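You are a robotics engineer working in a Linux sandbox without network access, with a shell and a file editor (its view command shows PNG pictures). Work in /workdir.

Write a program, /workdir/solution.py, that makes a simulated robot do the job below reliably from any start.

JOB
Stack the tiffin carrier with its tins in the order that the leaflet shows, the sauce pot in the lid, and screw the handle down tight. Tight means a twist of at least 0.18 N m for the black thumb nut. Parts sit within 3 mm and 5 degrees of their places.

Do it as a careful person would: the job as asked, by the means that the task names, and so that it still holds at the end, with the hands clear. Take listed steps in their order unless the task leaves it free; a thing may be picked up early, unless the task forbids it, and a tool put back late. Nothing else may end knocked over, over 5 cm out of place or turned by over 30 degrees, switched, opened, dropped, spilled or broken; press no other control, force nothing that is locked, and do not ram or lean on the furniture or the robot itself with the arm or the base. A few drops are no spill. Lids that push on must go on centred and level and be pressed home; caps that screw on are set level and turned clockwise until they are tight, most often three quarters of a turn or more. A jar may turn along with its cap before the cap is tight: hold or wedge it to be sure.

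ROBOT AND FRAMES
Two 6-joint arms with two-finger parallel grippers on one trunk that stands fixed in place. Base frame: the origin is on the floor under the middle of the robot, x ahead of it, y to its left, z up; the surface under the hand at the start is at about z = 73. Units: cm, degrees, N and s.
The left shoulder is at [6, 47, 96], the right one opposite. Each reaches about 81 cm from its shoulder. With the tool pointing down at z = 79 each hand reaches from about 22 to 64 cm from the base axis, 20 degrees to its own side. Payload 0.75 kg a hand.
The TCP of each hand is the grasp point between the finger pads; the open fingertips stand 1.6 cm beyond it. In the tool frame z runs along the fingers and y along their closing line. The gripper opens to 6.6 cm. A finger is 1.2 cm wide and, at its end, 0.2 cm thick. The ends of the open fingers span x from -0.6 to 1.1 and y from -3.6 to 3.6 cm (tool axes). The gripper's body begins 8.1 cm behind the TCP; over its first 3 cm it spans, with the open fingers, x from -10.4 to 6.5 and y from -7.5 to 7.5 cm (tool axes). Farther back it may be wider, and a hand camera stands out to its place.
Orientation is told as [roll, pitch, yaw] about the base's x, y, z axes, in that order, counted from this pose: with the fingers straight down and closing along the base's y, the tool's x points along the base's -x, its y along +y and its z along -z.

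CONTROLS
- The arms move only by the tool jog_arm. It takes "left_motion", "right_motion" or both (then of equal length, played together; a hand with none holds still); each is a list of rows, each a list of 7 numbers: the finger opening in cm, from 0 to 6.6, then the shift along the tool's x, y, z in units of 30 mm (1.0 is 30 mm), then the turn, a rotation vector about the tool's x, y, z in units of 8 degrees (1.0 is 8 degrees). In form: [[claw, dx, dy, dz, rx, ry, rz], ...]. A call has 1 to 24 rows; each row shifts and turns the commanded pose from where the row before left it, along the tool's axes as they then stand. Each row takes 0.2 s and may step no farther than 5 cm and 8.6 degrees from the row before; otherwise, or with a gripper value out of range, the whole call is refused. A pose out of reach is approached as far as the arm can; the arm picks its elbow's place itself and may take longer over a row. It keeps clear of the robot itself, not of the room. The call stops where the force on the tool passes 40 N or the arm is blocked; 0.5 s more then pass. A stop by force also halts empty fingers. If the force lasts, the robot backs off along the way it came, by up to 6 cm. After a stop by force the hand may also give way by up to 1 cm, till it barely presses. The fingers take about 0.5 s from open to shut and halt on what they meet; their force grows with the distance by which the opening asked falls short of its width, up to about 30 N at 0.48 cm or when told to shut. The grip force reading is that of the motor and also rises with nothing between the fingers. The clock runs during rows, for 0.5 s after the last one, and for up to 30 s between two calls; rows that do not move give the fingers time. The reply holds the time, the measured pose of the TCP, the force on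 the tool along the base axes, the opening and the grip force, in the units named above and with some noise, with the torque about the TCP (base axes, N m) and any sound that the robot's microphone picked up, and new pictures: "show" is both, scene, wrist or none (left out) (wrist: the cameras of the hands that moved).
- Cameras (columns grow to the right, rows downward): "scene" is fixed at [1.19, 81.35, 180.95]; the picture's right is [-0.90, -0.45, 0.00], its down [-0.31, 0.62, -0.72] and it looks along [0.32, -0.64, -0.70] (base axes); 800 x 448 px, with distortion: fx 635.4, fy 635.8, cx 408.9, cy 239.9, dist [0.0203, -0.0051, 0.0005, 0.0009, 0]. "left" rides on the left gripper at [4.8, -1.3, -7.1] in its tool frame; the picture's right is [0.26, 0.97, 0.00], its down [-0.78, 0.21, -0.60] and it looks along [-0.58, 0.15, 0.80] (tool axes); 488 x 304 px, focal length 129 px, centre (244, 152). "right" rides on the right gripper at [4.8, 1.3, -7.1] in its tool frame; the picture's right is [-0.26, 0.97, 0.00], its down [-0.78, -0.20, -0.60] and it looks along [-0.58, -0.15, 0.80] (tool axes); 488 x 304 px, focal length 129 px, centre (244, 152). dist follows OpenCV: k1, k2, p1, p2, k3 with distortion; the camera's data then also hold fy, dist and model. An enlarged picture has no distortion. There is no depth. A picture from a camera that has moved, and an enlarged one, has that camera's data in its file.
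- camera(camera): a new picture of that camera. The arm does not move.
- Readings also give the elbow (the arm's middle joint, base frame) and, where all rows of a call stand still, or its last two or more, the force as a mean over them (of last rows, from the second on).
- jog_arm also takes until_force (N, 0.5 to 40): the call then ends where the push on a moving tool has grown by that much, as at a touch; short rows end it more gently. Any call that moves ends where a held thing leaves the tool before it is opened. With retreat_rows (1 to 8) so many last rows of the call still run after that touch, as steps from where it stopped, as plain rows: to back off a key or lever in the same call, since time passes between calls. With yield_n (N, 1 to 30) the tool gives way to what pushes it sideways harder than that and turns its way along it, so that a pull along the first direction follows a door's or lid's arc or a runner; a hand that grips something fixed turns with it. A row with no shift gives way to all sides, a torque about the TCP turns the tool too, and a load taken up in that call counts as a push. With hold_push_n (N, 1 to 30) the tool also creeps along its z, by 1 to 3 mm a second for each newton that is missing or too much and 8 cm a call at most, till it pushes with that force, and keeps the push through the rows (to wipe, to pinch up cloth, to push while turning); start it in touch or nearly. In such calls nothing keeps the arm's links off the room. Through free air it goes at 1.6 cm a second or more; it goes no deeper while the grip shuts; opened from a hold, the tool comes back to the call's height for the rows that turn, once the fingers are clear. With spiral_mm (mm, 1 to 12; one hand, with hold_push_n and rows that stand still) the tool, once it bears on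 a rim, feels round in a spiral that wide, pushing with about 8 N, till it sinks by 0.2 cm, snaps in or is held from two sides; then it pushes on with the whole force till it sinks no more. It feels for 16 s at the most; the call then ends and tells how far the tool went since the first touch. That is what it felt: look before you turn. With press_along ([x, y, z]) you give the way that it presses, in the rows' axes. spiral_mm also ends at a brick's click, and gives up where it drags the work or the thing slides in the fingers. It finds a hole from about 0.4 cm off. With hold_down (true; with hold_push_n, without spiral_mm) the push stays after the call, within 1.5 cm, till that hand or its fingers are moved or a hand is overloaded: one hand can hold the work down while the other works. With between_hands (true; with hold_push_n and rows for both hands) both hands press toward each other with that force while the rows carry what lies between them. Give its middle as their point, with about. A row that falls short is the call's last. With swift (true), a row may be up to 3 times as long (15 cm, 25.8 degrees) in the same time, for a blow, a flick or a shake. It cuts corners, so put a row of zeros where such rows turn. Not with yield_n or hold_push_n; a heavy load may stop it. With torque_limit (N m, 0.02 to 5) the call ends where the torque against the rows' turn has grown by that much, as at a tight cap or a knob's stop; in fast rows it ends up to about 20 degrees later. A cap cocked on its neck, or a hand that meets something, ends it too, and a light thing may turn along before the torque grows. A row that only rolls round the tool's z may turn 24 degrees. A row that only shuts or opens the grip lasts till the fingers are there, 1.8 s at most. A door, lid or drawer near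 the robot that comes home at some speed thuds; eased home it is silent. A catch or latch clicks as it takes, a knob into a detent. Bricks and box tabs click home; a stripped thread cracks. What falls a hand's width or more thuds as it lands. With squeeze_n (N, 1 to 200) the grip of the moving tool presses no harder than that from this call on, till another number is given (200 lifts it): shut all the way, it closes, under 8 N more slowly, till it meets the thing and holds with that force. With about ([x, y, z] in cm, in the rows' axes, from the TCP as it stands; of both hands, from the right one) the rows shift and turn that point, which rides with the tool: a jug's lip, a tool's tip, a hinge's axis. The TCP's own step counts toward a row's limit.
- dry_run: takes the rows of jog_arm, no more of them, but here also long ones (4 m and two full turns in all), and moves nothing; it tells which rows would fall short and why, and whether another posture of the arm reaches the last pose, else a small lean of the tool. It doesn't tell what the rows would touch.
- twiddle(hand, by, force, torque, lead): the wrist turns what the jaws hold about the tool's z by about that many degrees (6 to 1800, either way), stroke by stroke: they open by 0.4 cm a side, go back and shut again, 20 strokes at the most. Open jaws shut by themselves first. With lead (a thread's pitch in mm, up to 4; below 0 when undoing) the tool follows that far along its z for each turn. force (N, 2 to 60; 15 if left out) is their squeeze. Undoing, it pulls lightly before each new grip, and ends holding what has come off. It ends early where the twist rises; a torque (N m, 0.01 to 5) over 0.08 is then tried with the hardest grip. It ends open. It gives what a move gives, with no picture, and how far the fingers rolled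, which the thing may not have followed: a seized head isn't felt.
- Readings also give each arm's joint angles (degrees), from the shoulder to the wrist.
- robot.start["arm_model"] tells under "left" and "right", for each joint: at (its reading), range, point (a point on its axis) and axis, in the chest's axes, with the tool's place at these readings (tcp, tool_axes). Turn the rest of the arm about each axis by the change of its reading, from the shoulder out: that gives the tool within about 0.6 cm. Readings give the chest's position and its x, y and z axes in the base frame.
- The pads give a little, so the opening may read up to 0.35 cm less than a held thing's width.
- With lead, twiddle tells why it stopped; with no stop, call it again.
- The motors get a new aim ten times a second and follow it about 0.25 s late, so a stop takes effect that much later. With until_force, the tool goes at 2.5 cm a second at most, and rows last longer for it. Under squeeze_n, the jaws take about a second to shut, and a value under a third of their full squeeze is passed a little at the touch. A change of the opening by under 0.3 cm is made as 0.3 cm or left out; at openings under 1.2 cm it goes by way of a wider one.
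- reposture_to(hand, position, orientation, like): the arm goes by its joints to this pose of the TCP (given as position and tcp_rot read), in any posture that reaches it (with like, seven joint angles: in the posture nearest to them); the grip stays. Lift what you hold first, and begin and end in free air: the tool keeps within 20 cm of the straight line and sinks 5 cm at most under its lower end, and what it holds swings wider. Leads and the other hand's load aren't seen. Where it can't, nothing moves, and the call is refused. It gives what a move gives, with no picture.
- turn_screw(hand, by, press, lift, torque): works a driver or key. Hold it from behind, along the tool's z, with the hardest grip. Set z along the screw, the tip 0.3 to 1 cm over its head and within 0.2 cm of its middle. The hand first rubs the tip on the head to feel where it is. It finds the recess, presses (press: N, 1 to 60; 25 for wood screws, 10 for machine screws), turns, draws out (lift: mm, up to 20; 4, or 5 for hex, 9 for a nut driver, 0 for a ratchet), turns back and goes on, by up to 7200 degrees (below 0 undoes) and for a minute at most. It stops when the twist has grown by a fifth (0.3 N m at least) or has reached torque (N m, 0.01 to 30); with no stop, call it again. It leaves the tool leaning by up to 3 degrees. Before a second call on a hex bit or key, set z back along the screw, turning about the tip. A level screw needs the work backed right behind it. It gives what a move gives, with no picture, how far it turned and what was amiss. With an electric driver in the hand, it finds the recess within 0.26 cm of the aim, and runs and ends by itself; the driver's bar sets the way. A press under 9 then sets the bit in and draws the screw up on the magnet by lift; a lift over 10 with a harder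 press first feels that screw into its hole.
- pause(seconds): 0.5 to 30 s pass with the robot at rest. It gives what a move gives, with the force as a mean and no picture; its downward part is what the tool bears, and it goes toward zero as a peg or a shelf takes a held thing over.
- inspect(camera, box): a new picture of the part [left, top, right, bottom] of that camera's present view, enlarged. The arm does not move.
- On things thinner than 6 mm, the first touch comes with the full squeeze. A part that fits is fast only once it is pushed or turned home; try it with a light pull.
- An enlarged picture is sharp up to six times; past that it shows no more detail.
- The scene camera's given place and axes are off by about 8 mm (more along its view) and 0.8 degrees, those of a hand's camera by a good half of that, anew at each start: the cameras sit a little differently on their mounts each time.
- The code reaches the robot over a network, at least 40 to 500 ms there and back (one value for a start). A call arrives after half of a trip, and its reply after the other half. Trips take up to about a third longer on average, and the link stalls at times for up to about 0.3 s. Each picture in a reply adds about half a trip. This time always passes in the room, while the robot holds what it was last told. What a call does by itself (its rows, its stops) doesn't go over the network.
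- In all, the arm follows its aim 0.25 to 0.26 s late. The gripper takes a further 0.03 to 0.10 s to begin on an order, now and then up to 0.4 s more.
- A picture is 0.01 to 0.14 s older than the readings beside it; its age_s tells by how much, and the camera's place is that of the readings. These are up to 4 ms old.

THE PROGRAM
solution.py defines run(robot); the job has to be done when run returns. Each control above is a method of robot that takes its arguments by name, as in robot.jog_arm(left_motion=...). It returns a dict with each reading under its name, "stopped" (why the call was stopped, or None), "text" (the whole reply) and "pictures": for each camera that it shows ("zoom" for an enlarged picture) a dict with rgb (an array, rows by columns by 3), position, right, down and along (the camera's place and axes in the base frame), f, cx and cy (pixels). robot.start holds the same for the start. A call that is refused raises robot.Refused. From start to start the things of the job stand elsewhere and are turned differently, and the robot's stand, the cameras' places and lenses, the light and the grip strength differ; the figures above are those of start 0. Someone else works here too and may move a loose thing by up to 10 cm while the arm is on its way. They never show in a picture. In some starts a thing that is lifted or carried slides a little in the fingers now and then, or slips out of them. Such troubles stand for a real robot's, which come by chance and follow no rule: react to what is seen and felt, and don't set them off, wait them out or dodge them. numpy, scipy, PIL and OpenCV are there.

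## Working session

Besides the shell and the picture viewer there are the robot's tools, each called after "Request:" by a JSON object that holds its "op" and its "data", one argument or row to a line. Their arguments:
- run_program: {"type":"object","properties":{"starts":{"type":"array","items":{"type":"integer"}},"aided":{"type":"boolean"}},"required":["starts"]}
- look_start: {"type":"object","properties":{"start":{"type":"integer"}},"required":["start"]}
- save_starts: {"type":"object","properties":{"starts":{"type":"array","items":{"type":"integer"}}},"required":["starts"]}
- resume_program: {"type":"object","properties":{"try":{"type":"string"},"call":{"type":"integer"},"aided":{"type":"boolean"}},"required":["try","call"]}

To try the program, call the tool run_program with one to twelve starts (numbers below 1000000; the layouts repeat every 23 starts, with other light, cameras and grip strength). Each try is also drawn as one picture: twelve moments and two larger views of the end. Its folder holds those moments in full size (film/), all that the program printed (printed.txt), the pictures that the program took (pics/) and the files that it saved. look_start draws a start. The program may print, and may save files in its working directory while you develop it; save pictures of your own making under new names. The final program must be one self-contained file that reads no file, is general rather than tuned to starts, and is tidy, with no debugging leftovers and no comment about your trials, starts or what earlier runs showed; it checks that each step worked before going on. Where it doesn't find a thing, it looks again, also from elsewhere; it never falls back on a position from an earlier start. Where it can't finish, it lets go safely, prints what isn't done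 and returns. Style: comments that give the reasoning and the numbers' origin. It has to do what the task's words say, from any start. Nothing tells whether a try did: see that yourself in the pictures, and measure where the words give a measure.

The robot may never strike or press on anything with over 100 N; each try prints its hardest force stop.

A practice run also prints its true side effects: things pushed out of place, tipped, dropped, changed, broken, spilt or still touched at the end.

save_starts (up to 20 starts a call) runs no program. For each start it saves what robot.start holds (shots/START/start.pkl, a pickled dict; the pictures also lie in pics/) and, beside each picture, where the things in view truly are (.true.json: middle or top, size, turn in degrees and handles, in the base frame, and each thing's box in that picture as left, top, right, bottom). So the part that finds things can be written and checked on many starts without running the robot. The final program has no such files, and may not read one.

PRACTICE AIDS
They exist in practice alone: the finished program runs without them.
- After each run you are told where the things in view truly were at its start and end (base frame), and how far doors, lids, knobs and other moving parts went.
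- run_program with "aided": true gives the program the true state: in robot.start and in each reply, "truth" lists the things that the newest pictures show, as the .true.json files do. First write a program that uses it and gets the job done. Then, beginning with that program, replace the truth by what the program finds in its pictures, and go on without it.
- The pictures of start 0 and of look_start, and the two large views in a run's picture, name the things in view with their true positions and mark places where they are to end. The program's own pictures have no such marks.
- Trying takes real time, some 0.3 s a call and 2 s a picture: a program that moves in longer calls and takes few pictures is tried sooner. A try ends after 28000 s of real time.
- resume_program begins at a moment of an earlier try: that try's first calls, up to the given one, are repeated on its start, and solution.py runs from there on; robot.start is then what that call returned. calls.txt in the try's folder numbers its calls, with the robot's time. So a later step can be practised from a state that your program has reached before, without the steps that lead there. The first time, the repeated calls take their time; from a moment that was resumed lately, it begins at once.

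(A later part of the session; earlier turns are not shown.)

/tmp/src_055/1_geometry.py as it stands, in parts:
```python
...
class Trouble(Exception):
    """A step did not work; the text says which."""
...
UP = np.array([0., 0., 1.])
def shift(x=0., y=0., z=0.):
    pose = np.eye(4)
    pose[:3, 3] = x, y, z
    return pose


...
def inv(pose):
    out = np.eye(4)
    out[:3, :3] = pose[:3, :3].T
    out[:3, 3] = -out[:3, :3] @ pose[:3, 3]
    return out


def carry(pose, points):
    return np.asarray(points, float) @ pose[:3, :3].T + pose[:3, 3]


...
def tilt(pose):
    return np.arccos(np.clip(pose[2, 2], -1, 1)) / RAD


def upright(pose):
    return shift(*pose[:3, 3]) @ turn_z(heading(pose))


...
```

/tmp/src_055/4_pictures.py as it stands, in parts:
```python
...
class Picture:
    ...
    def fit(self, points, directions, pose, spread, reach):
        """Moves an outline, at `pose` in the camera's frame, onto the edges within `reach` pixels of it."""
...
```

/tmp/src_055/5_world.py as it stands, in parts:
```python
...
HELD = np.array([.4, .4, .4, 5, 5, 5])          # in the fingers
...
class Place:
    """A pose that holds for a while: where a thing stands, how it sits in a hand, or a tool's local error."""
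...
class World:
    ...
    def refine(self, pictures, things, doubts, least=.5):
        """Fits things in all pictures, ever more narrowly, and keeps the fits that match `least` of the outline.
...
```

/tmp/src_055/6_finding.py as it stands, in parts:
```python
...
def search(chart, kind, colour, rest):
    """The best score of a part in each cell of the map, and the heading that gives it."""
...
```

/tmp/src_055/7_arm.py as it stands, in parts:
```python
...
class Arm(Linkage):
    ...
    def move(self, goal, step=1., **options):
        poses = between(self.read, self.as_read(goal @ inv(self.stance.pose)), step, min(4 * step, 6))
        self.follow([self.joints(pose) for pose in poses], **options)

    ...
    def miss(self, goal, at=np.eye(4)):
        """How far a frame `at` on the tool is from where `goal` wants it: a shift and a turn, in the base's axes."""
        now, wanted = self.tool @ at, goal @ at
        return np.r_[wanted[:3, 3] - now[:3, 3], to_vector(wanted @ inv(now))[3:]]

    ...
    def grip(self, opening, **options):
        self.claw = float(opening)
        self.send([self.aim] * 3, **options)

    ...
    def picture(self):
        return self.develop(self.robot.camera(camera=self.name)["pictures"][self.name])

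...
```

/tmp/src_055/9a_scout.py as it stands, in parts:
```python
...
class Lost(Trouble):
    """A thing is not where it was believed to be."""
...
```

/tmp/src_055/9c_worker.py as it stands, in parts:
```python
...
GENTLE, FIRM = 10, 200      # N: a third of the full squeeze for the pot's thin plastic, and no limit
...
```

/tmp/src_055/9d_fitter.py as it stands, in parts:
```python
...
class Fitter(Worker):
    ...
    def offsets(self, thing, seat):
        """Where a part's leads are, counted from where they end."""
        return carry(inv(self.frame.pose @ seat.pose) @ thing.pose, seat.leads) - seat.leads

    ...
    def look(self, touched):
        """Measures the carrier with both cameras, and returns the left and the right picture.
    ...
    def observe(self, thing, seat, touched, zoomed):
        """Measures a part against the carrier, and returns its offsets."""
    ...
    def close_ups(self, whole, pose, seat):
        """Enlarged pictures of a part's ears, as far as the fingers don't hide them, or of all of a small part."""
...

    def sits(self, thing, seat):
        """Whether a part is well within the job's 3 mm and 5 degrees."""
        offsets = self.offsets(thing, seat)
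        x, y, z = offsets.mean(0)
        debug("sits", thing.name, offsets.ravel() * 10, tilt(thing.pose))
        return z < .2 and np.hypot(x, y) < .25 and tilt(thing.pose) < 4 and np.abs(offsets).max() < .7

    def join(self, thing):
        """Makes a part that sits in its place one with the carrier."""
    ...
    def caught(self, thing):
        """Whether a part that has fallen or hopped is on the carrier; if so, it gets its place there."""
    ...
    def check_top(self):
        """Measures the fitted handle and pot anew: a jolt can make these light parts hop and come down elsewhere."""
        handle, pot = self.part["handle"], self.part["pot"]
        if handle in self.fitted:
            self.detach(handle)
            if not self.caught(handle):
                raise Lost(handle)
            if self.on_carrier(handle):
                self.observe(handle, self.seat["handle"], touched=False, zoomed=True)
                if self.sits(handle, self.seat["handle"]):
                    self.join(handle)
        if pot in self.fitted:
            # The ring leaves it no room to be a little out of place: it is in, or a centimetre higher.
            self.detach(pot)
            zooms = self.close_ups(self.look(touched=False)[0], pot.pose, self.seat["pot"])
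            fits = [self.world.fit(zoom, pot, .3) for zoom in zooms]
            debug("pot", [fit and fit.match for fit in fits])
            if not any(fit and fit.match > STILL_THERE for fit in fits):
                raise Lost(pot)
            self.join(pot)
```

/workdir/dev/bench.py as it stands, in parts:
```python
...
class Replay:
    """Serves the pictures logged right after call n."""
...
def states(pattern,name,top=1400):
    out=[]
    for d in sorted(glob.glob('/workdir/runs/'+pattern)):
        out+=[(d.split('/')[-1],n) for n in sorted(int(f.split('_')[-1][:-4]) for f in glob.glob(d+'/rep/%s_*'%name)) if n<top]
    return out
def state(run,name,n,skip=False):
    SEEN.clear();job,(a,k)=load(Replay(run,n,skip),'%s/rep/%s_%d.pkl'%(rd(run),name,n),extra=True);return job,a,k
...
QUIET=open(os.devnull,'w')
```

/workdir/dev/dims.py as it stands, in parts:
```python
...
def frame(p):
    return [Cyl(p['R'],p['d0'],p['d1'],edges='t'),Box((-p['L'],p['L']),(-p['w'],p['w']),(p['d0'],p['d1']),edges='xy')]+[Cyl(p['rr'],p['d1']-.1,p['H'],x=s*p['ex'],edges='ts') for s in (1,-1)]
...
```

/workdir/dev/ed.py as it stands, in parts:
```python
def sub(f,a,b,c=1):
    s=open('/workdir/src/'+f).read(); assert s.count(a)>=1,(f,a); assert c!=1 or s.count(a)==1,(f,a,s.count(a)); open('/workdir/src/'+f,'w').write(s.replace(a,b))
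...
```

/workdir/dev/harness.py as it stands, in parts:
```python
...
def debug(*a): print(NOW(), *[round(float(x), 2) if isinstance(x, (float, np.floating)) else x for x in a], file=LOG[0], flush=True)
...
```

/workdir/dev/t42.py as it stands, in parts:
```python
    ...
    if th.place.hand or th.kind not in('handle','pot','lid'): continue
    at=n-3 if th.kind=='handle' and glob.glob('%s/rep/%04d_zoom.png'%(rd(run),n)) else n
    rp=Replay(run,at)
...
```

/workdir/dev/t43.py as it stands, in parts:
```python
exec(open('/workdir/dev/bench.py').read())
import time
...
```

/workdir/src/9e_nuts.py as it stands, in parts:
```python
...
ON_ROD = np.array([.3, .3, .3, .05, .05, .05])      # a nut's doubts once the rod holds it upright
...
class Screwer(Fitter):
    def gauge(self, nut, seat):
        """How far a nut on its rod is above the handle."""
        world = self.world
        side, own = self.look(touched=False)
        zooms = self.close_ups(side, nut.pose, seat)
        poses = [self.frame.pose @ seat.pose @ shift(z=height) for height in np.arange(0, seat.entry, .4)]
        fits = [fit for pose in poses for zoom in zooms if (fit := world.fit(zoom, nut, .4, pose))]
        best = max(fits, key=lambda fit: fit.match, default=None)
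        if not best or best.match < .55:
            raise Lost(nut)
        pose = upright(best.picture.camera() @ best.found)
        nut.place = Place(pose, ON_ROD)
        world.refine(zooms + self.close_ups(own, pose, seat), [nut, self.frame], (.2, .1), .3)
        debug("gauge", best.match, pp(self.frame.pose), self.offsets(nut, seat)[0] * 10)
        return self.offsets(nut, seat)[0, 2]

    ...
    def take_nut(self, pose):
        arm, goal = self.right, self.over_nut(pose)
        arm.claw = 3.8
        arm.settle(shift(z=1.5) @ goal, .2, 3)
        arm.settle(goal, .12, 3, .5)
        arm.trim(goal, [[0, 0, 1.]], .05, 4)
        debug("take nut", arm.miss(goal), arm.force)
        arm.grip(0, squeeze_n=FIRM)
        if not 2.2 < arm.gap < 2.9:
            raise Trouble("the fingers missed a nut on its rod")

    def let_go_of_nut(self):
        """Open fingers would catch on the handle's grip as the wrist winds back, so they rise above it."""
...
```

View /workdir/pics/a.png

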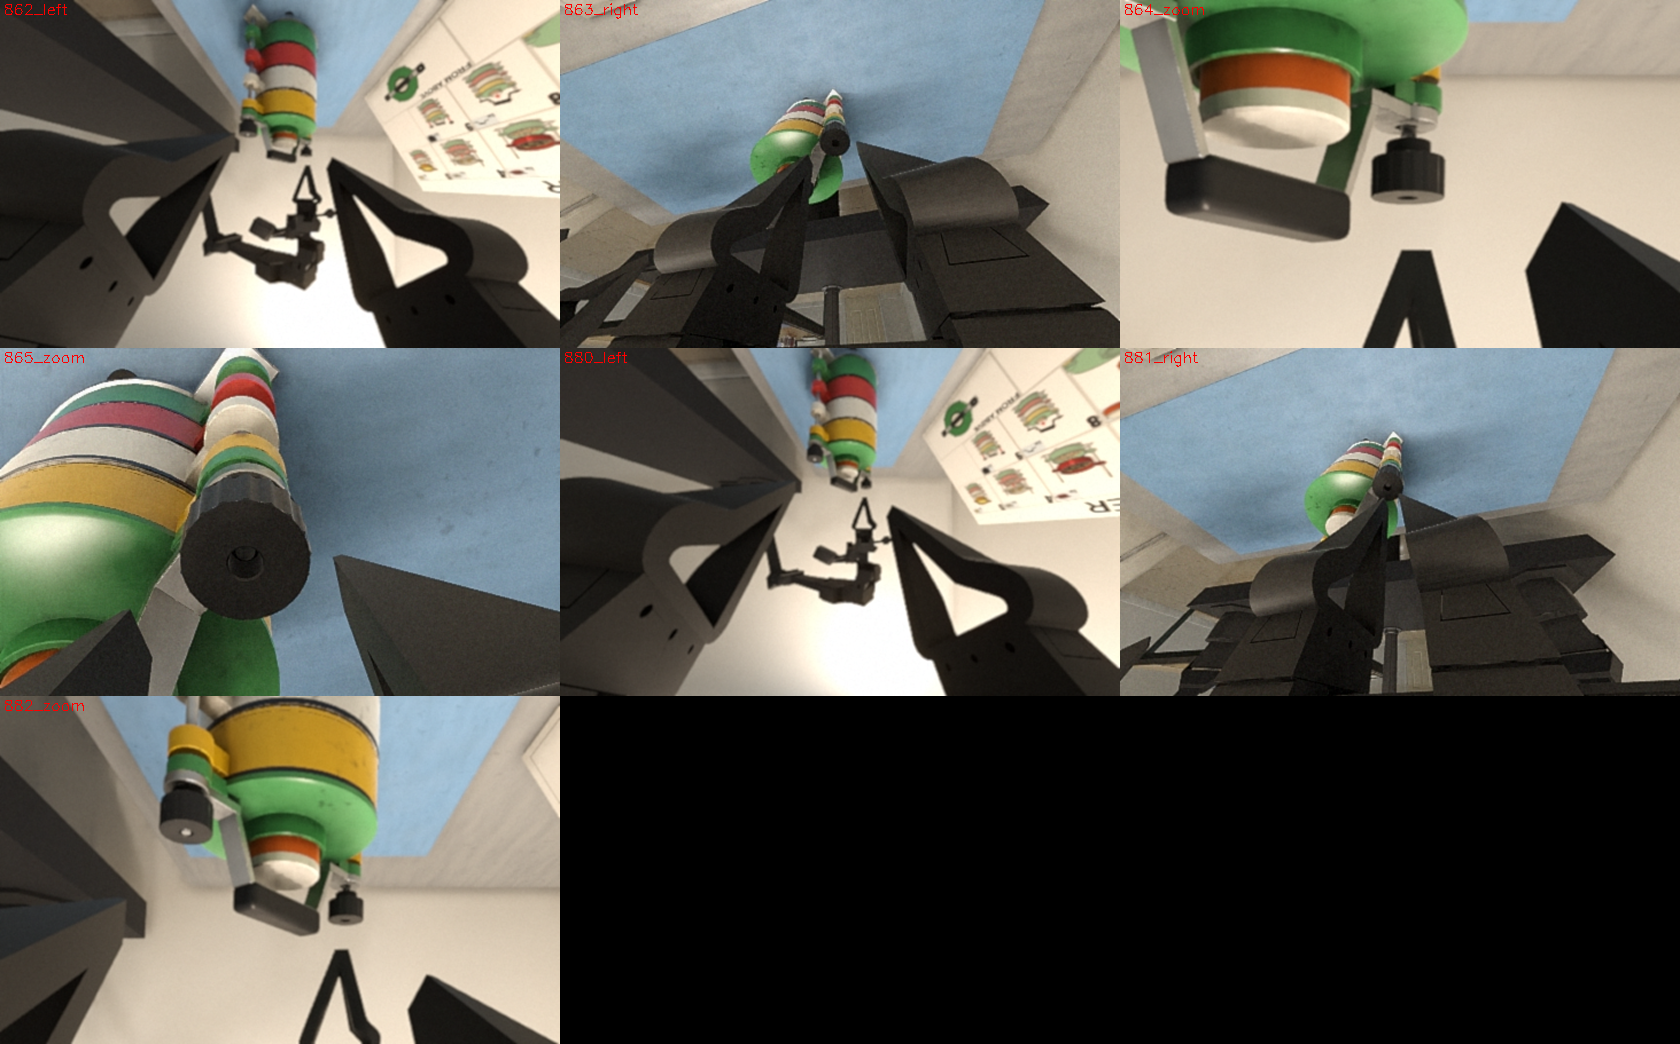

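```bash
cd /workdir && cat dev/off.py; nproc; python - <<'E'
import cv2,numpy as np,glob
# sharpness of left/right whole pictures: share of gradient energy at high frequency
for run in ['055_start143','055_start137','055_start141','051_start120','051_start121','051_start122','051_start123','051_start124','051_start125','051_start126','051_start127','051_start128','051_start129','051_start130','051_start131']:
    o=[]
    for cam in ('left','right'):
        fs=sorted(glob.glob(f'runs/{run}/pics/*_{cam}.png'))[20:60:8]
        v=[]
        for f in fs:
            g=cv2.imread(f,0).astype(np.float32); g=cv2.GaussianBlur(g,(0,0),.5)
            a=np.hypot(cv2.Sobel(g,-1,1,0),cv2.Sobel(g,-1,0,1)); h=cv2.GaussianBlur(g,(0,0),1.5); b=np.hypot(cv2.Sobel(h,-1,1,0),cv2.Sobel(h,-1,0,1))
            v.append(np.percentile(a,99.7)/np.percentile(b,99.7))
        o.append(round(float(np.mean(v)),2))
    print(run,o)
E
```

```text
import glob,json,pickle,sys,time
exec(''.join(open(f).read() for f in sorted(glob.glob('/workdir/src/[1-9]*.py'))))
np.set_printoptions(precision=2,suppress=True,linewidth=200)
def loadpic(f):
    p=json.load(open(f[:-4]+'.json'));p['rgb']=cv2.imread(f)[:,:,::-1].copy();p['name']=f.split('_')[-1][:-4];return p
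def readpose(r,h):
    T=shift(*r[h+'_position']);T[:3,:3]=Rotation.from_euler('xyz',r[h+'_tcp_rot'],degrees=True).as_matrix();return T@DOWN
def truth(st):
    seen={}
    for f in glob.glob(f'/workdir/shots/{st%23}/pics/*.true.json'):
        for t in json.load(open(f))['things']: seen[(t['name'],tuple(t['centre']))]=t
    return list(seen.values())
def sheet(ims,nc,path='/workdir/pics/a.png',w=None):
    if w: ims=[cv2.resize(i,(w,int(i.shape[0]*w/i.shape[1])),interpolation=cv2.INTER_AREA) for i in ims]
    H=max(i.shape[0] for i in ims);W=max(i.shape[1] for i in ims)
    o=np.zeros((H*((len(ims)+nc-1)//nc),W*nc,3),np.uint8)
    for i,a in enumerate(ims): o[i//nc*H:i//nc*H+a.shape[0],i%nc*W:i%nc*W+a.shape[1]]=a
    cv2.imwrite(path,o)
def draw(pic,u,k=2,im=None,col=(0,255,255)):
    if im is None: im=cv2.resize(pic.rgb[:,:,::-1],None,fx=k,fy=k,interpolation=cv2.INTER_CUBIC)
    for x,y in u: cv2.circle(im,(int(((x+.5)*k-.5)*8),int(((y+.5)*k-.5)*8)),6,col,-1,cv2.LINE_AA,3)
    return im
exec(open('/workdir/dev/harness.py').read().split('#ONLINE')[0])
def rd(run): return glob.glob('/workdir/runs/%s*'%run)[0]
def rep(run,n):
    f=glob.glob('%s/rep/%04d_*.png'%(rd(run),n))[0];p=pickle.load(open(f[:-4]+'.pkl','rb'));p['rgb']=cv2.imread(f)[:,:,::-1].copy();return f.split('_')[-1][:-4],p
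class Replay:
    def __init__(s,run,n): s.run,s.n=run,n
    def camera(s,**k):
        s.n+=1;name,p=rep(s.run,s.n);return {'pictures':{name:p}}
    inspect=camera
def replay(run,name,n):
    job,(a,k)=load(Replay(run,n),'%s/rep/%s_%d.pkl'%(rd(run),name,n),extra=True);return job,a,k
SEEN=[]
_pi=Picture.__init__
def _p2(s,*a): _pi(s,*a);SEEN.append(s)
Picture.__init__=_p2
def overlay(W,p,things,k=2,im=None,col=(0,255,255)):
    for t in things:
        P=inv(p.camera())@p.pose_of(t);pts=outline(t.solids,inv(P)[:3,3],max(.08,4*np.linalg.norm(P[:3,3])/p.f/k),lambda x:p.shows(carry(P,x)))[0]
        for o in W.things:
            if o not in(t,W.board):
                for s in o.solids: pts=pts[~s.hides(carry(inv(o.pose)@t.pose,pts),carry(inv(o.pose),p.camera()[:3,3]),0.)]
        im=draw(p,p.pixels(carry(P,pts)),k,im,col)
    return im
2
055_start143 [1.52, 1.86]
055_start137 [1.56, 1.94]
055_start141 [2.07, 2.04]
051_start120 [2.1, 2.43]
051_start121 [1.84, 2.01]
051_start122 [2.16, 2.04]
051_start123 [1.73, 1.96]
051_start124 [1.79, 1.54]
051_start125 [1.97, 2.32]
051_start126 [2.05, 2.05]
051_start127 [1.81, 1.81]
051_start128 [1.9, 2.03]
051_start129 [1.67, 1.93]
051_start130 [1.55, 1.93]
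051_start131 [1.84, 2.28]
```

```bash
cd /workdir && cat > dev/t44.py <<'E'
exec(open('/workdir/dev/bench.py').read())
LOG[0]=QUIET
import sys
def new_gauge(self, nut, seat):
    world = self.world
    side, own = self.look(touched=False)
    zooms, foot = self.close_ups(side, nut.pose, seat), self.frame.pose @ seat.pose
    fits = [fit for height in np.arange(0, seat.entry, .4) for zoom in zooms
            if (fit := world.fit(zoom, nut, .4, foot @ shift(z=height)))]
    best = max(fits, key=lambda fit: fit.match, default=None)
    if not best or best.match < .55:
        raise Lost(nut)
    camera = inv(foot) @ best.picture.camera()
    eye, ray = camera[:3, 3], camera[:3, :3] @ carry(best.found, 1.2 * UP)
    passing = eye - ray * (eye[:2] @ ray[:2]) / (ray[:2] @ ray[:2])
    pose = upright(foot @ shift(z=passing[2] - 1.2))
    nut.place = Place(pose, ON_ROD)
    self.m = world.refine(zooms + self.close_ups(own, pose, seat), [nut, self.frame], self.doubts, .3)
    self.p = np.hypot(*passing[:2])
    return self.offsets(nut, seat)[0, 2]
def go(run,n,how,blur):
    job,a,k=state(run,'gauge',n); job.watch=job.hover=lambda:None
    rp=job.right.robot; lw=next(p for k_,p in rp.pics if k_=='left')
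    if blur:
        for k_,p in rp.pics:
            if np.linalg.norm(np.subtract(p['position'],lw['position']))<2: p['rgb']=cv2.GaussianBlur(p['rgb'],(0,0),blur)
    job.m=[];job.p=0
    try:
        if how: job.doubts=how; h=new_gauge(job,*a)
        else: h=job.gauge(*a)
    except Lost as e: return None
    return np.r_[(inv(job.right.tool)@a[0].pose)[:3,3]*10,job.offsets(*a)[0]*10,len(job.m),job.p*10]
for run,n in states(sys.argv[1],'gauge')[int(sys.argv[3])::int(sys.argv[2])]:
    ref=go(run,n,(.2,.1),0); out=[]
    for how,blur in ((None,0),(None,1.3),((.2,.1),1.3),((.5,.2,.1),1.3)):
        r=go(run,n,how,blur); out.append('LOST' if r is None or ref is None else '%s dh%.1f n%d p%.1f'%(np.round(r[:2]-ref[:2],1),r[5]-ref[5],r[6],r[7]))
    print(run,n,np.round(ref[3:6],1) if ref is not None else None,' | '.join(out),flush=True)
E
(timeout 560 python dev/t44.py '051_start1*' 8 0 > /tmp/g0.txt 2>&1 &) ; timeout 560 python dev/t44.py '051_start1*' 8 4 > /tmp/g1.txt 2>&1; sleep 5; cat /tmp/g0.txt /tmp/g1.txt
```

```text
051_start120 620 [-0.2  1.2  6.6] [-0.1 -0. ] dh0.1 n0 p0.0 | [-0.1 -0. ] dh0.0 n0 p0.0 | [-0.1  0. ] dh-0.1 n2 p1.3 | [-0.1 -0. ] dh0.0 n2 p1.3
051_start120 783 [ 1.8 -0.4  5. ] [0. 0.] dh-0.1 n0 p0.0 | [0.1 0.1] dh-0.1 n0 p0.0 | [0. 0.] dh-0.1 n2 p0.4 | [0.5 0.3] dh1.8 n2 p0.4
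051_start121 725 [0.8 0.1 6.2] [0. 0.] dh-0.0 n0 p0.0 | [0.1 0. ] dh-0.3 n0 p0.0 | [0.1 0. ] dh-0.7 n2 p1.3 | [-0.1 -0.1] dh-0.4 n2 p1.3
051_start121 878 [ 0.3 -0.1  5.1] [0.  0.1] dh-0.0 n0 p0.0 | [-0.1 -0. ] dh-0.2 n0 p0.0 | [-0.  0.] dh-0.2 n2 p1.6 | [-0.  0.] dh-0.2 n2 p1.6
051_start122 839 [-0.5 -0.1  6.7] [ 0. -0.] dh0.0 n0 p0.0 | [-0.1 -0. ] dh-0.3 n0 p0.0 | [-0.1 -0. ] dh-0.3 n2 p0.7 | [-0.1 -0. ] dh-0.3 n2 p0.7
051_start122 1025 [-0.4  0.6  5.1] [0.3 0.2] dh-0.3 n0 p0.0 | [0.2 0.1] dh-0.3 n0 p0.0 | [-0.1 -0. ] dh-0.2 n2 p2.2 | [0.2 0.1] dh-0.3 n2 p2.2
051_start123 603 [ 0.2 -0.7  6.6] [0.2 0. ] dh-0.2 n0 p0.0 | [0.3 0.1] dh-0.7 n0 p0.0 | [0.4 0.2] dh1.2 n2 p1.1 | [-0.1  0. ] dh-0.1 n2 p1.1
051_start123 847 [ 0.4 -0.2  3.9] [-0.   0.1] dh-0.0 n0 p0.0 | [0.1 0.2] dh0.2 n0 p0.0 | [-0.  0.] dh-0.1 n2 p1.1 | [-0.  0.] dh-0.1 n2 p1.1
051_start124 631 [ 0.5 -0.5  6.7] [0. 0.] dh0.0 n0 p0.0 | [0. 0.] dh-0.0 n0 p0.0 | [-0.1  0. ] dh-0.2 n2 p0.6 | [-0.1 -0. ] dh-0.2 n2 p0.6
051_start124 800 [0.1 0.5 3.9] [0. 0.] dh0.0 n0 p0.0 | [0.2 7.6] dh-1.4 n0 p0.0 | [-0.1  0. ] dh0.0 n2 p1.1 | [ 0.1 -0. ] dh-0.0 n2 p1.1
051_start125 679 [-0.4 -0.9  6.4] [-0.  0.] dh-0.0 n0 p0.0 | [-0.1  0. ] dh-0.3 n0 p0.0 | [-0.1  0. ] dh-0.2 n2 p1.0 | [-0.2 -0. ] dh-0.1 n2 p1.0
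051_start125 889 [-1.5 -0.8  3.8] [-0.8 -0.2] dh-0.0 n0 p0.0 | [-0.4  0. ] dh1.3 n0 p0.0 | [-0.4 -0. ] dh1.4 n2 p0.3 | [-1.4 -0.3] dh-1.0 n2 p0.3
051_start126 582 [-0.4 -0.4  5.9] [ 0. -0.] dh0.0 n0 p0.0 | [-0.  0.] dh-0.1 n0 p0.0 | [-0. -0.] dh-0.1 n2 p0.1 | [-0.1 -0. ] dh-0.0 n2 p0.1
051_start126 757 [0.2 0.3 4.4] [0. 0.] dh-0.0 n0 p0.0 | [0.2 0. ] dh-0.0 n0 p0.0 | [0.1 0. ] dh0.1 n2 p2.0 | [0. 0.] dh-0.0 n2 p2.0
051_start127 690 [-0.1 -0.7  6.1] [-0.2 -0.1] dh0.5 n0 p0.0 | [-0.2 -0.1] dh0.9 n0 p0.0 | [-0.2 -0.1] dh0.8 n2 p0.6 | [-0.2 -0.1] dh0.9 n2 p0.6
051_start127 857 [-0.5 -0.1  6. ] [0. 0.] dh0.0 n0 p0.0 | [0.3 0. ] dh0.7 n0 p0.0 | [0.3 0. ] dh0.7 n2 p3.0 | [0.2 0. ] dh0.7 n2 p3.0
051_start128 594 [-0.2 -0.4  6.5] [0. 0.] dh-0.0 n0 p0.0 | [-0.  0.] dh-0.5 n0 p0.0 | [-0.  0.] dh-0.4 n2 p0.5 | [-0.1  0. ] dh-0.2 n2 p0.5
051_start128 766 [-0.6 -0.3  5.8] [0. 0.] dh-0.1 n0 p0.0 | [0.3 0.3] dh1.5 n0 p0.0 | [0.2 0.1] dh0.5 n2 p1.6 | [-0.1 -0. ] dh-0.1 n2 p1.6
051_start129 580 [ 0.5 -0.6  7.2] [-0.3 -0.1] dh-0.3 n0 p0.0 | [0. 0.] dh-0.1 n0 p0.0 | [-0.1 -0. ] dh0.0 n2 p0.1 | [-0.2 -0.1] dh0.5 n2 p0.1
051_start129 742 [ 0.4 -0.8  6.8] [-0.1  0. ] dh0.7 n0 p0.0 | [0.2 0.2] dh1.3 n0 p0.0 | [0.2 0.1] dh1.5 n2 p3.3 | [-0.4 -0.2] dh-1.5 n2 p3.3
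051_start129 857 [-0.9 -0.9  2. ] [-0.4 -0.1] dh-0.7 n0 p0.0 | [0.1 0.1] dh-0.8 n0 p0.0 | [-0.4 -0.1] dh-0.7 n2 p2.1 | [-0.4 -0.1] dh-0.8 n2 p2.1
051_start130 923 [0.8 0.2 6.6] [-0. -0.] dh0.1 n0 p0.0 | [0.1 0.1] dh-0.0 n0 p0.0 | [ 0.1 -0. ] dh-0.0 n2 p1.4 | [ 0.1 -0. ] dh0.0 n2 p1.4
051_start131 761 [-0.6 -0.9  6.6] [-0.  0.] dh0.2 n0 p0.0 | [-0.1  0. ] dh-0.1 n0 p0.0 | [-0.1  0.1] dh-0.2 n2 p1.3 | [-0.1  0. ] dh-0.2 n2 p1.3
051_start131 918 [0.8 0.3 7.1] [-0.1 -0. ] dh-0.1 n0 p0.0 | [-0.2 -0.1] dh0.1 n0 p0.0 | [-0.1  0. ] dh-0.1 n2 p1.3 | [0.2 0. ] dh0.3 n2 p1.3
051_start120 679 [0.5 0.7 4.1] [ 0. -0.] dh-0.0 n0 p0.0 | [-0.1 -0. ] dh-0.6 n0 p0.0 | [-0.1  0. ] dh-0.2 n2 p1.7 | [-0.1 -0. ] dh-0.6 n2 p1.7
051_start120 835 [0.3 0.6 2.2] [-0.1  0. ] dh-0.0 n0 p0.0 | [0.1 0. ] dh0.2 n0 p0.0 | [0.1 0.1] dh0.1 n2 p0.4 | [0. 0.] dh0.2 n2 p0.4
051_start121 775 [-1.   0.4  2.6] [0.1 0.1] dh0.2 n0 p0.0 | [-0.  0.] dh-0.2 n0 p0.0 | [-0.2  0. ] dh0.3 n2 p0.9 | [-0.1  0.1] dh-0.1 n2 p0.9
051_start121 939 [-0.7  0.4  2.1] [-0.2  0. ] dh-0.3 n0 p0.0 | [-0.2  0. ] dh-0.3 n0 p0.0 | [-0.1  0. ] dh-0.3 n2 p1.0 | [-0.1  0. ] dh-0.3 n2 p1.0
051_start122 895 [ 0.2 -0.8  3.7] [0. 0.] dh-0.2 n0 p0.0 | [-0.  0.] dh-0.4 n0 p0.0 | [0.  0.1] dh-0.4 n2 p0.8 | [-0.   0.1] dh-0.4 n2 p0.8
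051_start122 1090 [-0.9  0.5  3.2] [0.1 0. ] dh-0.0 n0 p0.0 | [0.3 0.1] dh-0.2 n0 p0.0 | [0.2 0.1] dh-0.3 n2 p1.9 | [-0.  0.] dh-0.0 n2 p1.9
051_start123 668 [-0.1  0.2  3.6] [ 0. -0.] dh0.3 n0 p0.0 | [-0.1 -0. ] dh-0.0 n0 p0.0 | [-0.1 -0. ] dh0.1 n2 p1.1 | [-0. -0.] dh0.1 n2 p1.1
051_start123 905 [0.5 0.4 2.3] [-0.3  0.1] dh-0.5 n0 p0.0 | [0.  0.1] dh0.2 n0 p0.0 | [0.1 0.1] dh0.1 n2 p1.3 | [-0.1  0. ] dh0.1 n2 p1.3
051_start124 693 [ 0.3 -0.5  3.5] [0. 0.] dh0.2 n0 p0.0 | [-0. -0.] dh0.2 n0 p0.0 | [-0. -0.] dh0.1 n2 p1.0 | [-0. -0.] dh0.2 n2 p1.0
051_start124 861 [0.7 0.4 2.2] [0. 0.] dh0.1 n0 p0.0 | [0.1 0. ] dh-0.0 n0 p0.0 | [0. 0.] dh0.0 n2 p1.4 | [0. 0.] dh-0.0 n2 p1.4
051_start125 741 [-0.5 -0.4  3.7] [-0. -0.] dh0.2 n0 p0.0 | [-0.1 -0. ] dh-0.1 n0 p0.0 | [-0.1 -0. ] dh-0.0 n2 p0.7 | [-0.1 -0.1] dh0.1 n2 p0.7
051_start125 954 [0.4 0.  1.7] [0.2 0. ] dh-0.1 n0 p0.0 | [0. 0.] dh-0.1 n0 p0.0 | [0.2 0.1] dh-0.1 n2 p1.9 | [0.3 0. ] dh-0.1 n2 p1.9
051_start126 641 [-0.2 -0.5  2.8] [0. 0.] dh0.0 n0 p0.0 | [-0.  0.] dh-0.1 n0 p0.0 | [-0.  0.] dh-0.0 n2 p0.6 | [-0.1  0. ] dh0.0 n2 p0.6
051_start126 816 [0.2 0.7 2.1] [ 0. -0.] dh0.0 n0 p0.0 | [0. 0.] dh-0.0 n0 p0.0 | [0. 0.] dh0.0 n2 p2.3 | [0. 0.] dh-0.0 n2 p2.3
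051_start127 747 [-0.9  0.2  3.2] [ 0. -0.] dh0.0 n0 p0.0 | [0.1 0. ] dh0.4 n0 p0.0 | [0.1 0. ] dh0.5 n2 p1.4 | [0. 0.] dh0.1 n2 p1.4
051_start127 912 [0.6 0.1 2.5] [ 0. -0.] dh0.0 n0 p0.0 | [ 0.2 -0. ] dh0.3 n0 p0.0 | [ 0.2 -0. ] dh0.4 n2 p1.8 | [-0.2 -0. ] dh-0.5 n2 p1.8
051_start128 652 [-0.1 -0.1  4.2] [-0.  0.] dh-0.0 n0 p0.0 | [0.1 0.1] dh-0.8 n0 p0.0 | [0.1 0.1] dh-0.6 n2 p0.8 | [0.1 0.1] dh-0.6 n2 p0.8
051_start128 832 [ 0.  -0.7  2.3] [0.3 0. ] dh0.5 n0 p0.0 | [0.4 0.1] dh0.7 n0 p0.0 | [0.4 0.1] dh0.7 n2 p2.2 | [0. 0.] dh-0.2 n2 p2.2
051_start129 641 [ 0.2 -0.6  3.8] [0.1 0. ] dh-0.2 n0 p0.0 | [0. 0.] dh-0.2 n0 p0.0 | [ 0. -0.] dh-0.2 n2 p0.9 | [-0.1 -0. ] dh0.1 n2 p0.9
051_start129 800 [-0.6 -0.6  3.1] [0.1 0.1] dh0.0 n0 p0.0 | [0.5 0.2] dh0.2 n0 p0.0 | [0.5 0.1] dh0.1 n2 p2.7 | [0.4 0.1] dh-0.1 n2 p2.7
051_start130 810 [-0.9  0.6  4.1] [-0. -0.] dh0.0 n0 p0.0 | [0.5 0.3] dh1.4 n0 p0.0 | [0.5 0.3] dh1.4 n2 p1.4 | [0.1 0.1] dh0.2 n2 p1.4
051_start130 977 [0.9 0.1 3.6] [0. 0.] dh-0.0 n0 p0.0 | [-0.  0.] dh-0.2 n0 p0.0 | [-0. -0.] dh-0.2 n2 p0.9 | [-0.  0.] dh-0.2 n2 p0.9
051_start131 818 [-0.9 -0.7  3.3] [0. 0.] dh-0.1 n0 p0.0 | [-0.1 -0. ] dh-0.1 n0 p0.0 | [-0.  0.] dh0.0 n2 p1.4 | [-0.1  0. ] dh-0.5 n2 p1.4
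051_start131 977 [0.7 0.3 3.6] [-0.2 -0.1] dh0.2 n0 p0.0 | [0.1 0.1] dh0.3 n0 p0.0 | [-0.2 -0. ] dh0.4 n2 p0.9 | [-0.2 -0. ] dh0.3 n2 p0.9
```

```bash
cd /workdir && python - <<'E'
exec(open('/workdir/dev/ed.py').read())
sub('9e_nuts.py','''        zooms = self.close_ups(side, nut.pose, seat)
        poses = [self.frame.pose @ seat.pose @ shift(z=height) for height in np.arange(0, seat.entry, .4)]
        fits = [fit for pose in poses for zoom in zooms if (fit := world.fit(zoom, nut, .4, pose))]
''','''        zooms, home = self.close_ups(side, nut.pose, seat), self.frame.pose @ seat.pose
        poses = [home @ shift(z=height) for height in np.arange(0, seat.entry, .4)]
        fits = [fit for pose in poses for zoom in zooms if (fit := world.fit(zoom, nut, .4, pose))]
''')
sub('9e_nuts.py','''        pose = upright(best.picture.camera() @ best.found)
        nut.place = Place(pose, ON_ROD)
''','''        # One picture tells the way to so small a thing, but hardly its distance: it is where that line passes the rod.
        eye, middle = carry(inv(home) @ best.picture.camera(), [0 * UP, carry(best.found, 1.2 * UP)])
        ray = middle - eye
        passing = eye - ray * (eye[:2] @ ray[:2]) / (ray[:2] @ ray[:2])
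        pose = upright(home @ shift(z=passing[2] - 1.2))
        nut.place = Place(pose, ON_ROD)
''')
sub('9e_nuts.py','''        debug("take nut", arm.miss(goal), arm.force)
        arm.grip(0, squeeze_n=FIRM)
''','''        debug("take nut", arm.miss(goal), arm.force)
        if arm.miss(goal)[2] < -.75:        # a fingertip on the nut's top is 1 cm too high, and would drag the carrier
            arm.move(shift(z=3) @ arm.tool)
            raise Trouble("a finger has come down on top of a nut")
        arm.grip(0, squeeze_n=FIRM)
''')
E
grep -h "take nut" runs/051_start1*/log.txt | python -c "
import sys,re,numpy as np
v=np.array([[float(x) for x in re.findall(r'-?\d+\.\d*',l.split('take nut')[1])] for l in sys.stdin]);print(len(v),np.percentile(v[:,2],[0,1,5,50,95,99,100]))"
cat > dev/t45.py <<'E'
exec(open('/workdir/dev/bench.py').read())
LOG[0]=QUIET
import sys
def go(run,n,blur):
    job,a,k=state(run,'observe',n)
    th=a[0]
    if th.place.hand or th.kind!='handle' or not glob.glob('%s/rep/%04d_zoom.png'%(rd(run),n)): return None
    rp=Replay(run,n-3)
    for arm in job.arms: arm.robot=rp
    job.watch=job.hover=lambda:None
    lw=next(p for k_,p in rp.pics if k_=='left')
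    if blur:
        for k_,p in rp.pics:
            if np.linalg.norm(np.subtract(p['position'],lw['position']))<2: p['rgb']=cv2.GaussianBlur(p['rgb'],(0,0),blur)
    seat=job.seat['handle'];th.place=Place(job.frame.pose@seat.pose,HELD)
    nuts=sum(p.kind=='nut' for p in job.fitted)
    try:
        if not job.caught(th): return 'NOT CAUGHT'
        o=job.observe(th,seat,touched=False,zoomed=True)
    except Trouble as e: return 'LOST %s'%e
    x,y,z=o.mean(0)
    return 'nuts%d z%.1f xy%.1f t%.1f max%.1f %s'%(nuts,z*10,np.hypot(x,y)*10,tilt(th.pose),np.abs(o).max()*10,'' if job.sits(th,seat) else 'ALARM')
for run,n in states(sys.argv[1],'observe'):
    r=go(run,n,1.3)
    if r: print(run,n,r,flush=True)
E
(timeout 570 python dev/t45.py '051_start12[0-5]' > /tmp/g0.txt 2>&1 &) ; (timeout 570 python dev/t45.py '051_start12[6-9]';  timeout 200 python dev/t45.py '051_start13*') > /tmp/g1.txt 2>&1; sleep 5; cat /tmp/g0.txt /tmp/g1.txt
```

```text
230 [-0.6    -0.2971 -0.1965  0.01    0.13    0.2042  0.28  ]
051_start120 587 nuts0 z0.6 xy0.8 t0.3 max0.9 
051_start120 614 nuts0 z0.6 xy0.9 t0.3 max0.9 
051_start120 777 nuts1 z2.4 xy0.9 t2.1 max5.0 ALARM
051_start121 671 nuts0 z0.9 xy1.1 t0.6 max1.7 
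051_start121 706 nuts0 z0.7 xy1.1 t0.8 max2.3 
051_start121 859 nuts1 z2.2 xy1.2 t2.1 max4.8 ALARM
051_start122 650 nuts0 z0.6 xy0.5 t0.0 max0.8 
051_start122 680 nuts0 z1.1 xy21.8 t0.8 max42.5 ALARM
051_start122 686 nuts0 z1.8 xy21.8 t0.9 max42.2 ALARM
Traceback (most recent call last):
  File "/workdir/dev/t45.py", line 24, in <module>
    r=go(run,n,1.3)
  File "/workdir/dev/t45.py", line 11, in go
    lw=next(p for k_,p in rp.pics if k_=='left')
StopIteration
051_start126 532 nuts0 z0.9 xy0.2 t0.3 max1.3 
051_start126 564 nuts0 z1.0 xy0.4 t0.4 max1.5 
051_start126 738 nuts1 z2.0 xy1.2 t2.4 max5.1 
051_start127 643 nuts0 z1.0 xy1.2 t0.4 max1.2 
051_start127 683 nuts0 z1.0 xy1.1 t0.5 max1.2 
051_start127 851 nuts1 z-0.0 xy2.3 t2.8 max2.4 
051_start128 549 nuts0 z1.0 xy1.3 t0.4 max1.9 
051_start128 587 nuts0 z0.9 xy1.5 t0.4 max2.0 
051_start128 760 nuts1 z0.8 xy1.3 t1.5 max2.1 
051_start129 534 nuts0 z0.4 xy0.2 t0.5 max0.8 
051_start129 573 nuts0 z0.8 xy0.6 t0.6 max1.1 
051_start129 736 nuts1 z2.1 xy0.2 t2.4 max5.3 ALARM
051_start130 728 nuts0 z0.3 xy0.2 t0.5 max0.9 
051_start130 763 nuts0 z0.9 xy0.8 t0.5 max1.2 
051_start130 917 nuts1 z0.3 xy1.7 t4.1 max3.8 ALARM
051_start131 725 nuts0 z0.6 xy0.8 t0.5 max0.8 
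051_start131 754 nuts0 z0.8 xy1.4 t0.7 max3.3 
051_start131 912 nuts1 z-1.0 xy0.7 t2.7 max3.2 
```

```bash
cd /workdir && python - <<'E'
exec(open('/workdir/dev/ed.py').read())
sub('9d_fitter.py','''    def sits(self, thing, seat):
        """Whether a part is well within the job's 3 mm and 5 degrees."""
        offsets = self.offsets(thing, seat)
        x, y, z = offsets.mean(0)
        debug("sits", thing.name, offsets.ravel() * 10, tilt(thing.pose))
        return z < .2 and np.hypot(x, y) < .25 and tilt(thing.pose) < 4 and np.abs(offsets).max() < .7
''','''    def sits(self, thing, seat, leeway=1):
        """Whether a part is well within the job's 3 mm and 5 degrees, or within `leeway` times that."""
        offsets = self.offsets(thing, seat) / leeway
        x, y, z = offsets.mean(0)
        debug("sits", thing.name, offsets.ravel() * 10 * leeway, tilt(thing.pose))
        return z < .2 and np.hypot(x, y) < .25 and tilt(thing.pose) < 4 * leeway and np.abs(offsets).max() < .7
''')
sub('9d_fitter.py','''                if self.sits(handle, self.seat["handle"]):
''','''                # A nut hides its ear and blurs the measure. A hop leaves it off a rod, or leaning by some 20 degrees.
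                if self.sits(handle, self.seat["handle"], leeway=2):
''')
E
cat > dev/t46.py <<'E'
exec(open('/workdir/dev/bench.py').read())
LOG[0]=QUIET
import sys
def go(run,n,blur,side='left'):
    job,a,k=state(run,'observe',n)
    th=a[0]
    if not th.place.hand or not k.get('zoomed') or k.get('touched'): return None
    job.watch=job.hover=lambda:None
    rp=job.right.robot; lw=next(p for k_,p in rp.pics if k_==side)
    if blur:
        for k_,p in rp.pics:
            if np.linalg.norm(np.subtract(p['position'],lw['position']))<2: p['rgb']=cv2.GaussianBlur(p['rgb'],(0,0),blur)
    try: return th.name,job.observe(*a,**k)*10
    except Trouble as e: return th.name,np.full((1,3),np.nan)
for run,n in states(sys.argv[1],'observe'):
    r=go(run,n,0)
    if r:
        b=go(run,n,1.2)
        print(run,n,r[0],'%.1f'%np.linalg.norm((b[1]-r[1])[:,:2],axis=1).max(),flush=True)
E
(timeout 560 python dev/t46.py '051_start12[0-5]' > /tmp/g0.txt 2>&1 &) ; timeout 560 python dev/t46.py '051_start12[6-9]' > /tmp/g1.txt 2>&1; sleep 5; cat /tmp/g0.txt /tmp/g1.txt | awk '{k=$3" "($4=="tin"?"tin":""); v=$NF; s[k]=s[k]" "v} END{for(k in s) print k":"s[k]}'
```

```text
lid : 0.5 0.9 1.3 0.6 0.4 0.2 0.6
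red tin: 1.2 1.0 0.4 0.7 0.1 0.2 1.4 2.4 0.6 1.2 0.4 0.5 0.5 0.3
green tin: 0.4 0.3 0.2 0.1 0.3 0.1 0.2
nut : 0.1 0.2 0.1 0.3 0.2 0.1 0.1 0.0 0.3 0.4 0.1 0.3 0.6 0.2 0.1 0.7
pot : 0.2 0.0 0.7 0.1 0.8 0.1 0.2
yellow tin: 0.3 0.9 0.8 0.5 0.4 0.7 0.3 0.4 0.5
handle : 0.4 0.2 0.5 0.1 0.2 0.2 0.1 0.3
white tin: 0.1 0.2 0.2 0.1 0.3 0.1 0.4
```

```bash
cd /workdir && diff -r /tmp/src_055 src; cmp solution.py /tmp/solution_055.py && echo same
```

```text
diff -r /tmp/src_055/9d_fitter.py src/9d_fitter.py
298,300c298,300
<     def sits(self, thing, seat):
<         """Whether a part is well within the job's 3 mm and 5 degrees."""
<         offsets = self.offsets(thing, seat)
---
>     def sits(self, thing, seat, leeway=1):
>         """Whether a part is well within the job's 3 mm and 5 degrees, or within `leeway` times that."""
>         offsets = self.offsets(thing, seat) / leeway
302,303c302,303
<         debug("sits", thing.name, offsets.ravel() * 10, tilt(thing.pose))
<         return z < .2 and np.hypot(x, y) < .25 and tilt(thing.pose) < 4 and np.abs(offsets).max() < .7
---
>         debug("sits", thing.name, offsets.ravel() * 10 * leeway, tilt(thing.pose))
>         return z < .2 and np.hypot(x, y) < .25 and tilt(thing.pose) < 4 * leeway and np.abs(offsets).max() < .7
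360c360,361
<                 if self.sits(handle, self.seat["handle"]):
---
>                 # A nut hides its ear and blurs the measure. A hop leaves it off a rod, or leaning by some 20 degrees.
>                 if self.sits(handle, self.seat["handle"], leeway=2):
diff -r /tmp/src_055/9e_nuts.py src/9e_nuts.py
22,23c22,23
<         zooms = self.close_ups(side, nut.pose, seat)
<         poses = [self.frame.pose @ seat.pose @ shift(z=height) for height in np.arange(0, seat.entry, .4)]
---
>         zooms, home = self.close_ups(side, nut.pose, seat), self.frame.pose @ seat.pose
>         poses = [home @ shift(z=height) for height in np.arange(0, seat.entry, .4)]
28c28,32
<         pose = upright(best.picture.camera() @ best.found)
---
>         # One picture tells the way to so small a thing, but hardly its distance: it is where that line passes the rod.
>         eye, middle = carry(inv(home) @ best.picture.camera(), [0 * UP, carry(best.found, 1.2 * UP)])
>         ray = middle - eye
>         passing = eye - ray * (eye[:2] @ ray[:2]) / (ray[:2] @ ray[:2])
>         pose = upright(home @ shift(z=passing[2] - 1.2))
45a50,52
>         if arm.miss(goal)[2] < -.75:        # a fingertip on the nut's top is 1 cm too high, and would drag the carrier
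>             arm.move(shift(z=3) @ arm.tool)
>             raise Trouble("a finger has come down on top of a nut")
same
```

```bash
cd /workdir && python - <<'E'
import glob,re
for d in sorted(glob.glob('runs/051_start1*')):
    out=[];n=0
    for l in open(d+'/log.txt'):
        if 'plunged' in l: n+=1
        m=re.search(r'SAVED installed (.*)',l)
        if m: out.append('%s:%d'%(m[1].split()[0] if m[1] else '',n));n=0
    print(d[-3:],*out)
E
sort -k5 -n -t' ' /tmp/g0.txt /tmp/g1.txt | grep red
```

```text
120 green:1 red:1 white:1 yellow:3 lid:1 pot:1 handle:1 nut:1 nut:1
121 green:1 red:5 white:1 yellow:1 lid:1 pot:1 handle:1 nut:1 nut:1
122 green:1 red:4 white:1 yellow:1 lid:1 pot:1 handle:1 pot:1 handle:1 nut:1 nut:2
123 green:1 red:1 white:1 yellow:1 lid:1 pot:1 handle:1 nut:1 nut:1 handle:0 nut:0
124 green:1 red:1 white:1 yellow:1 lid:1 pot:1 handle:1 nut:1 nut:1
125 green:1 red:1 white:1 yellow:1 lid:1 pot:1 handle:1 nut:1 nut:1
126 green:1 red:1 white:1 yellow:1 lid:1 pot:1 handle:1 nut:1 nut:1
127 green:1 red:1 white:1 yellow:1 lid:1 pot:1 handle:1 nut:1 nut:1
128 green:1 red:1 white:1 yellow:1 lid:1 pot:1 handle:1 nut:1 nut:1
129 green:1 red:1 white:1 yellow:1 lid:1 pot:1 handle:1 nut:1 nut:1
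130 green:1 red:1 white:6 yellow:1 lid:1 pot:1 handle:1 nut:1 nut:1
131 green:2 red:1 white:2 yellow:2 lid:1 pot:1 handle:1 nut:1 nut:1
051_start121 284 red tin 0.1
051_start121 304 red tin 0.2
051_start123 184 red tin 0.3
051_start129 173 red tin 0.3
051_start121 206 red tin 0.4
051_start126 164 red tin 0.4
051_start127 217 red tin 0.5
051_start128 182 red tin 0.5
051_start122 240 red tin 0.6
051_start124 223 red tin 0.6
051_start121 228 red tin 0.7
051_start125 201 red tin 0.7
051_start121 176 red tin 1.0
051_start120 166 red tin 1.2
051_start122 265 red tin 1.2
051_start122 159 red tin 1.4
051_start122 184 red tin 2.4
```

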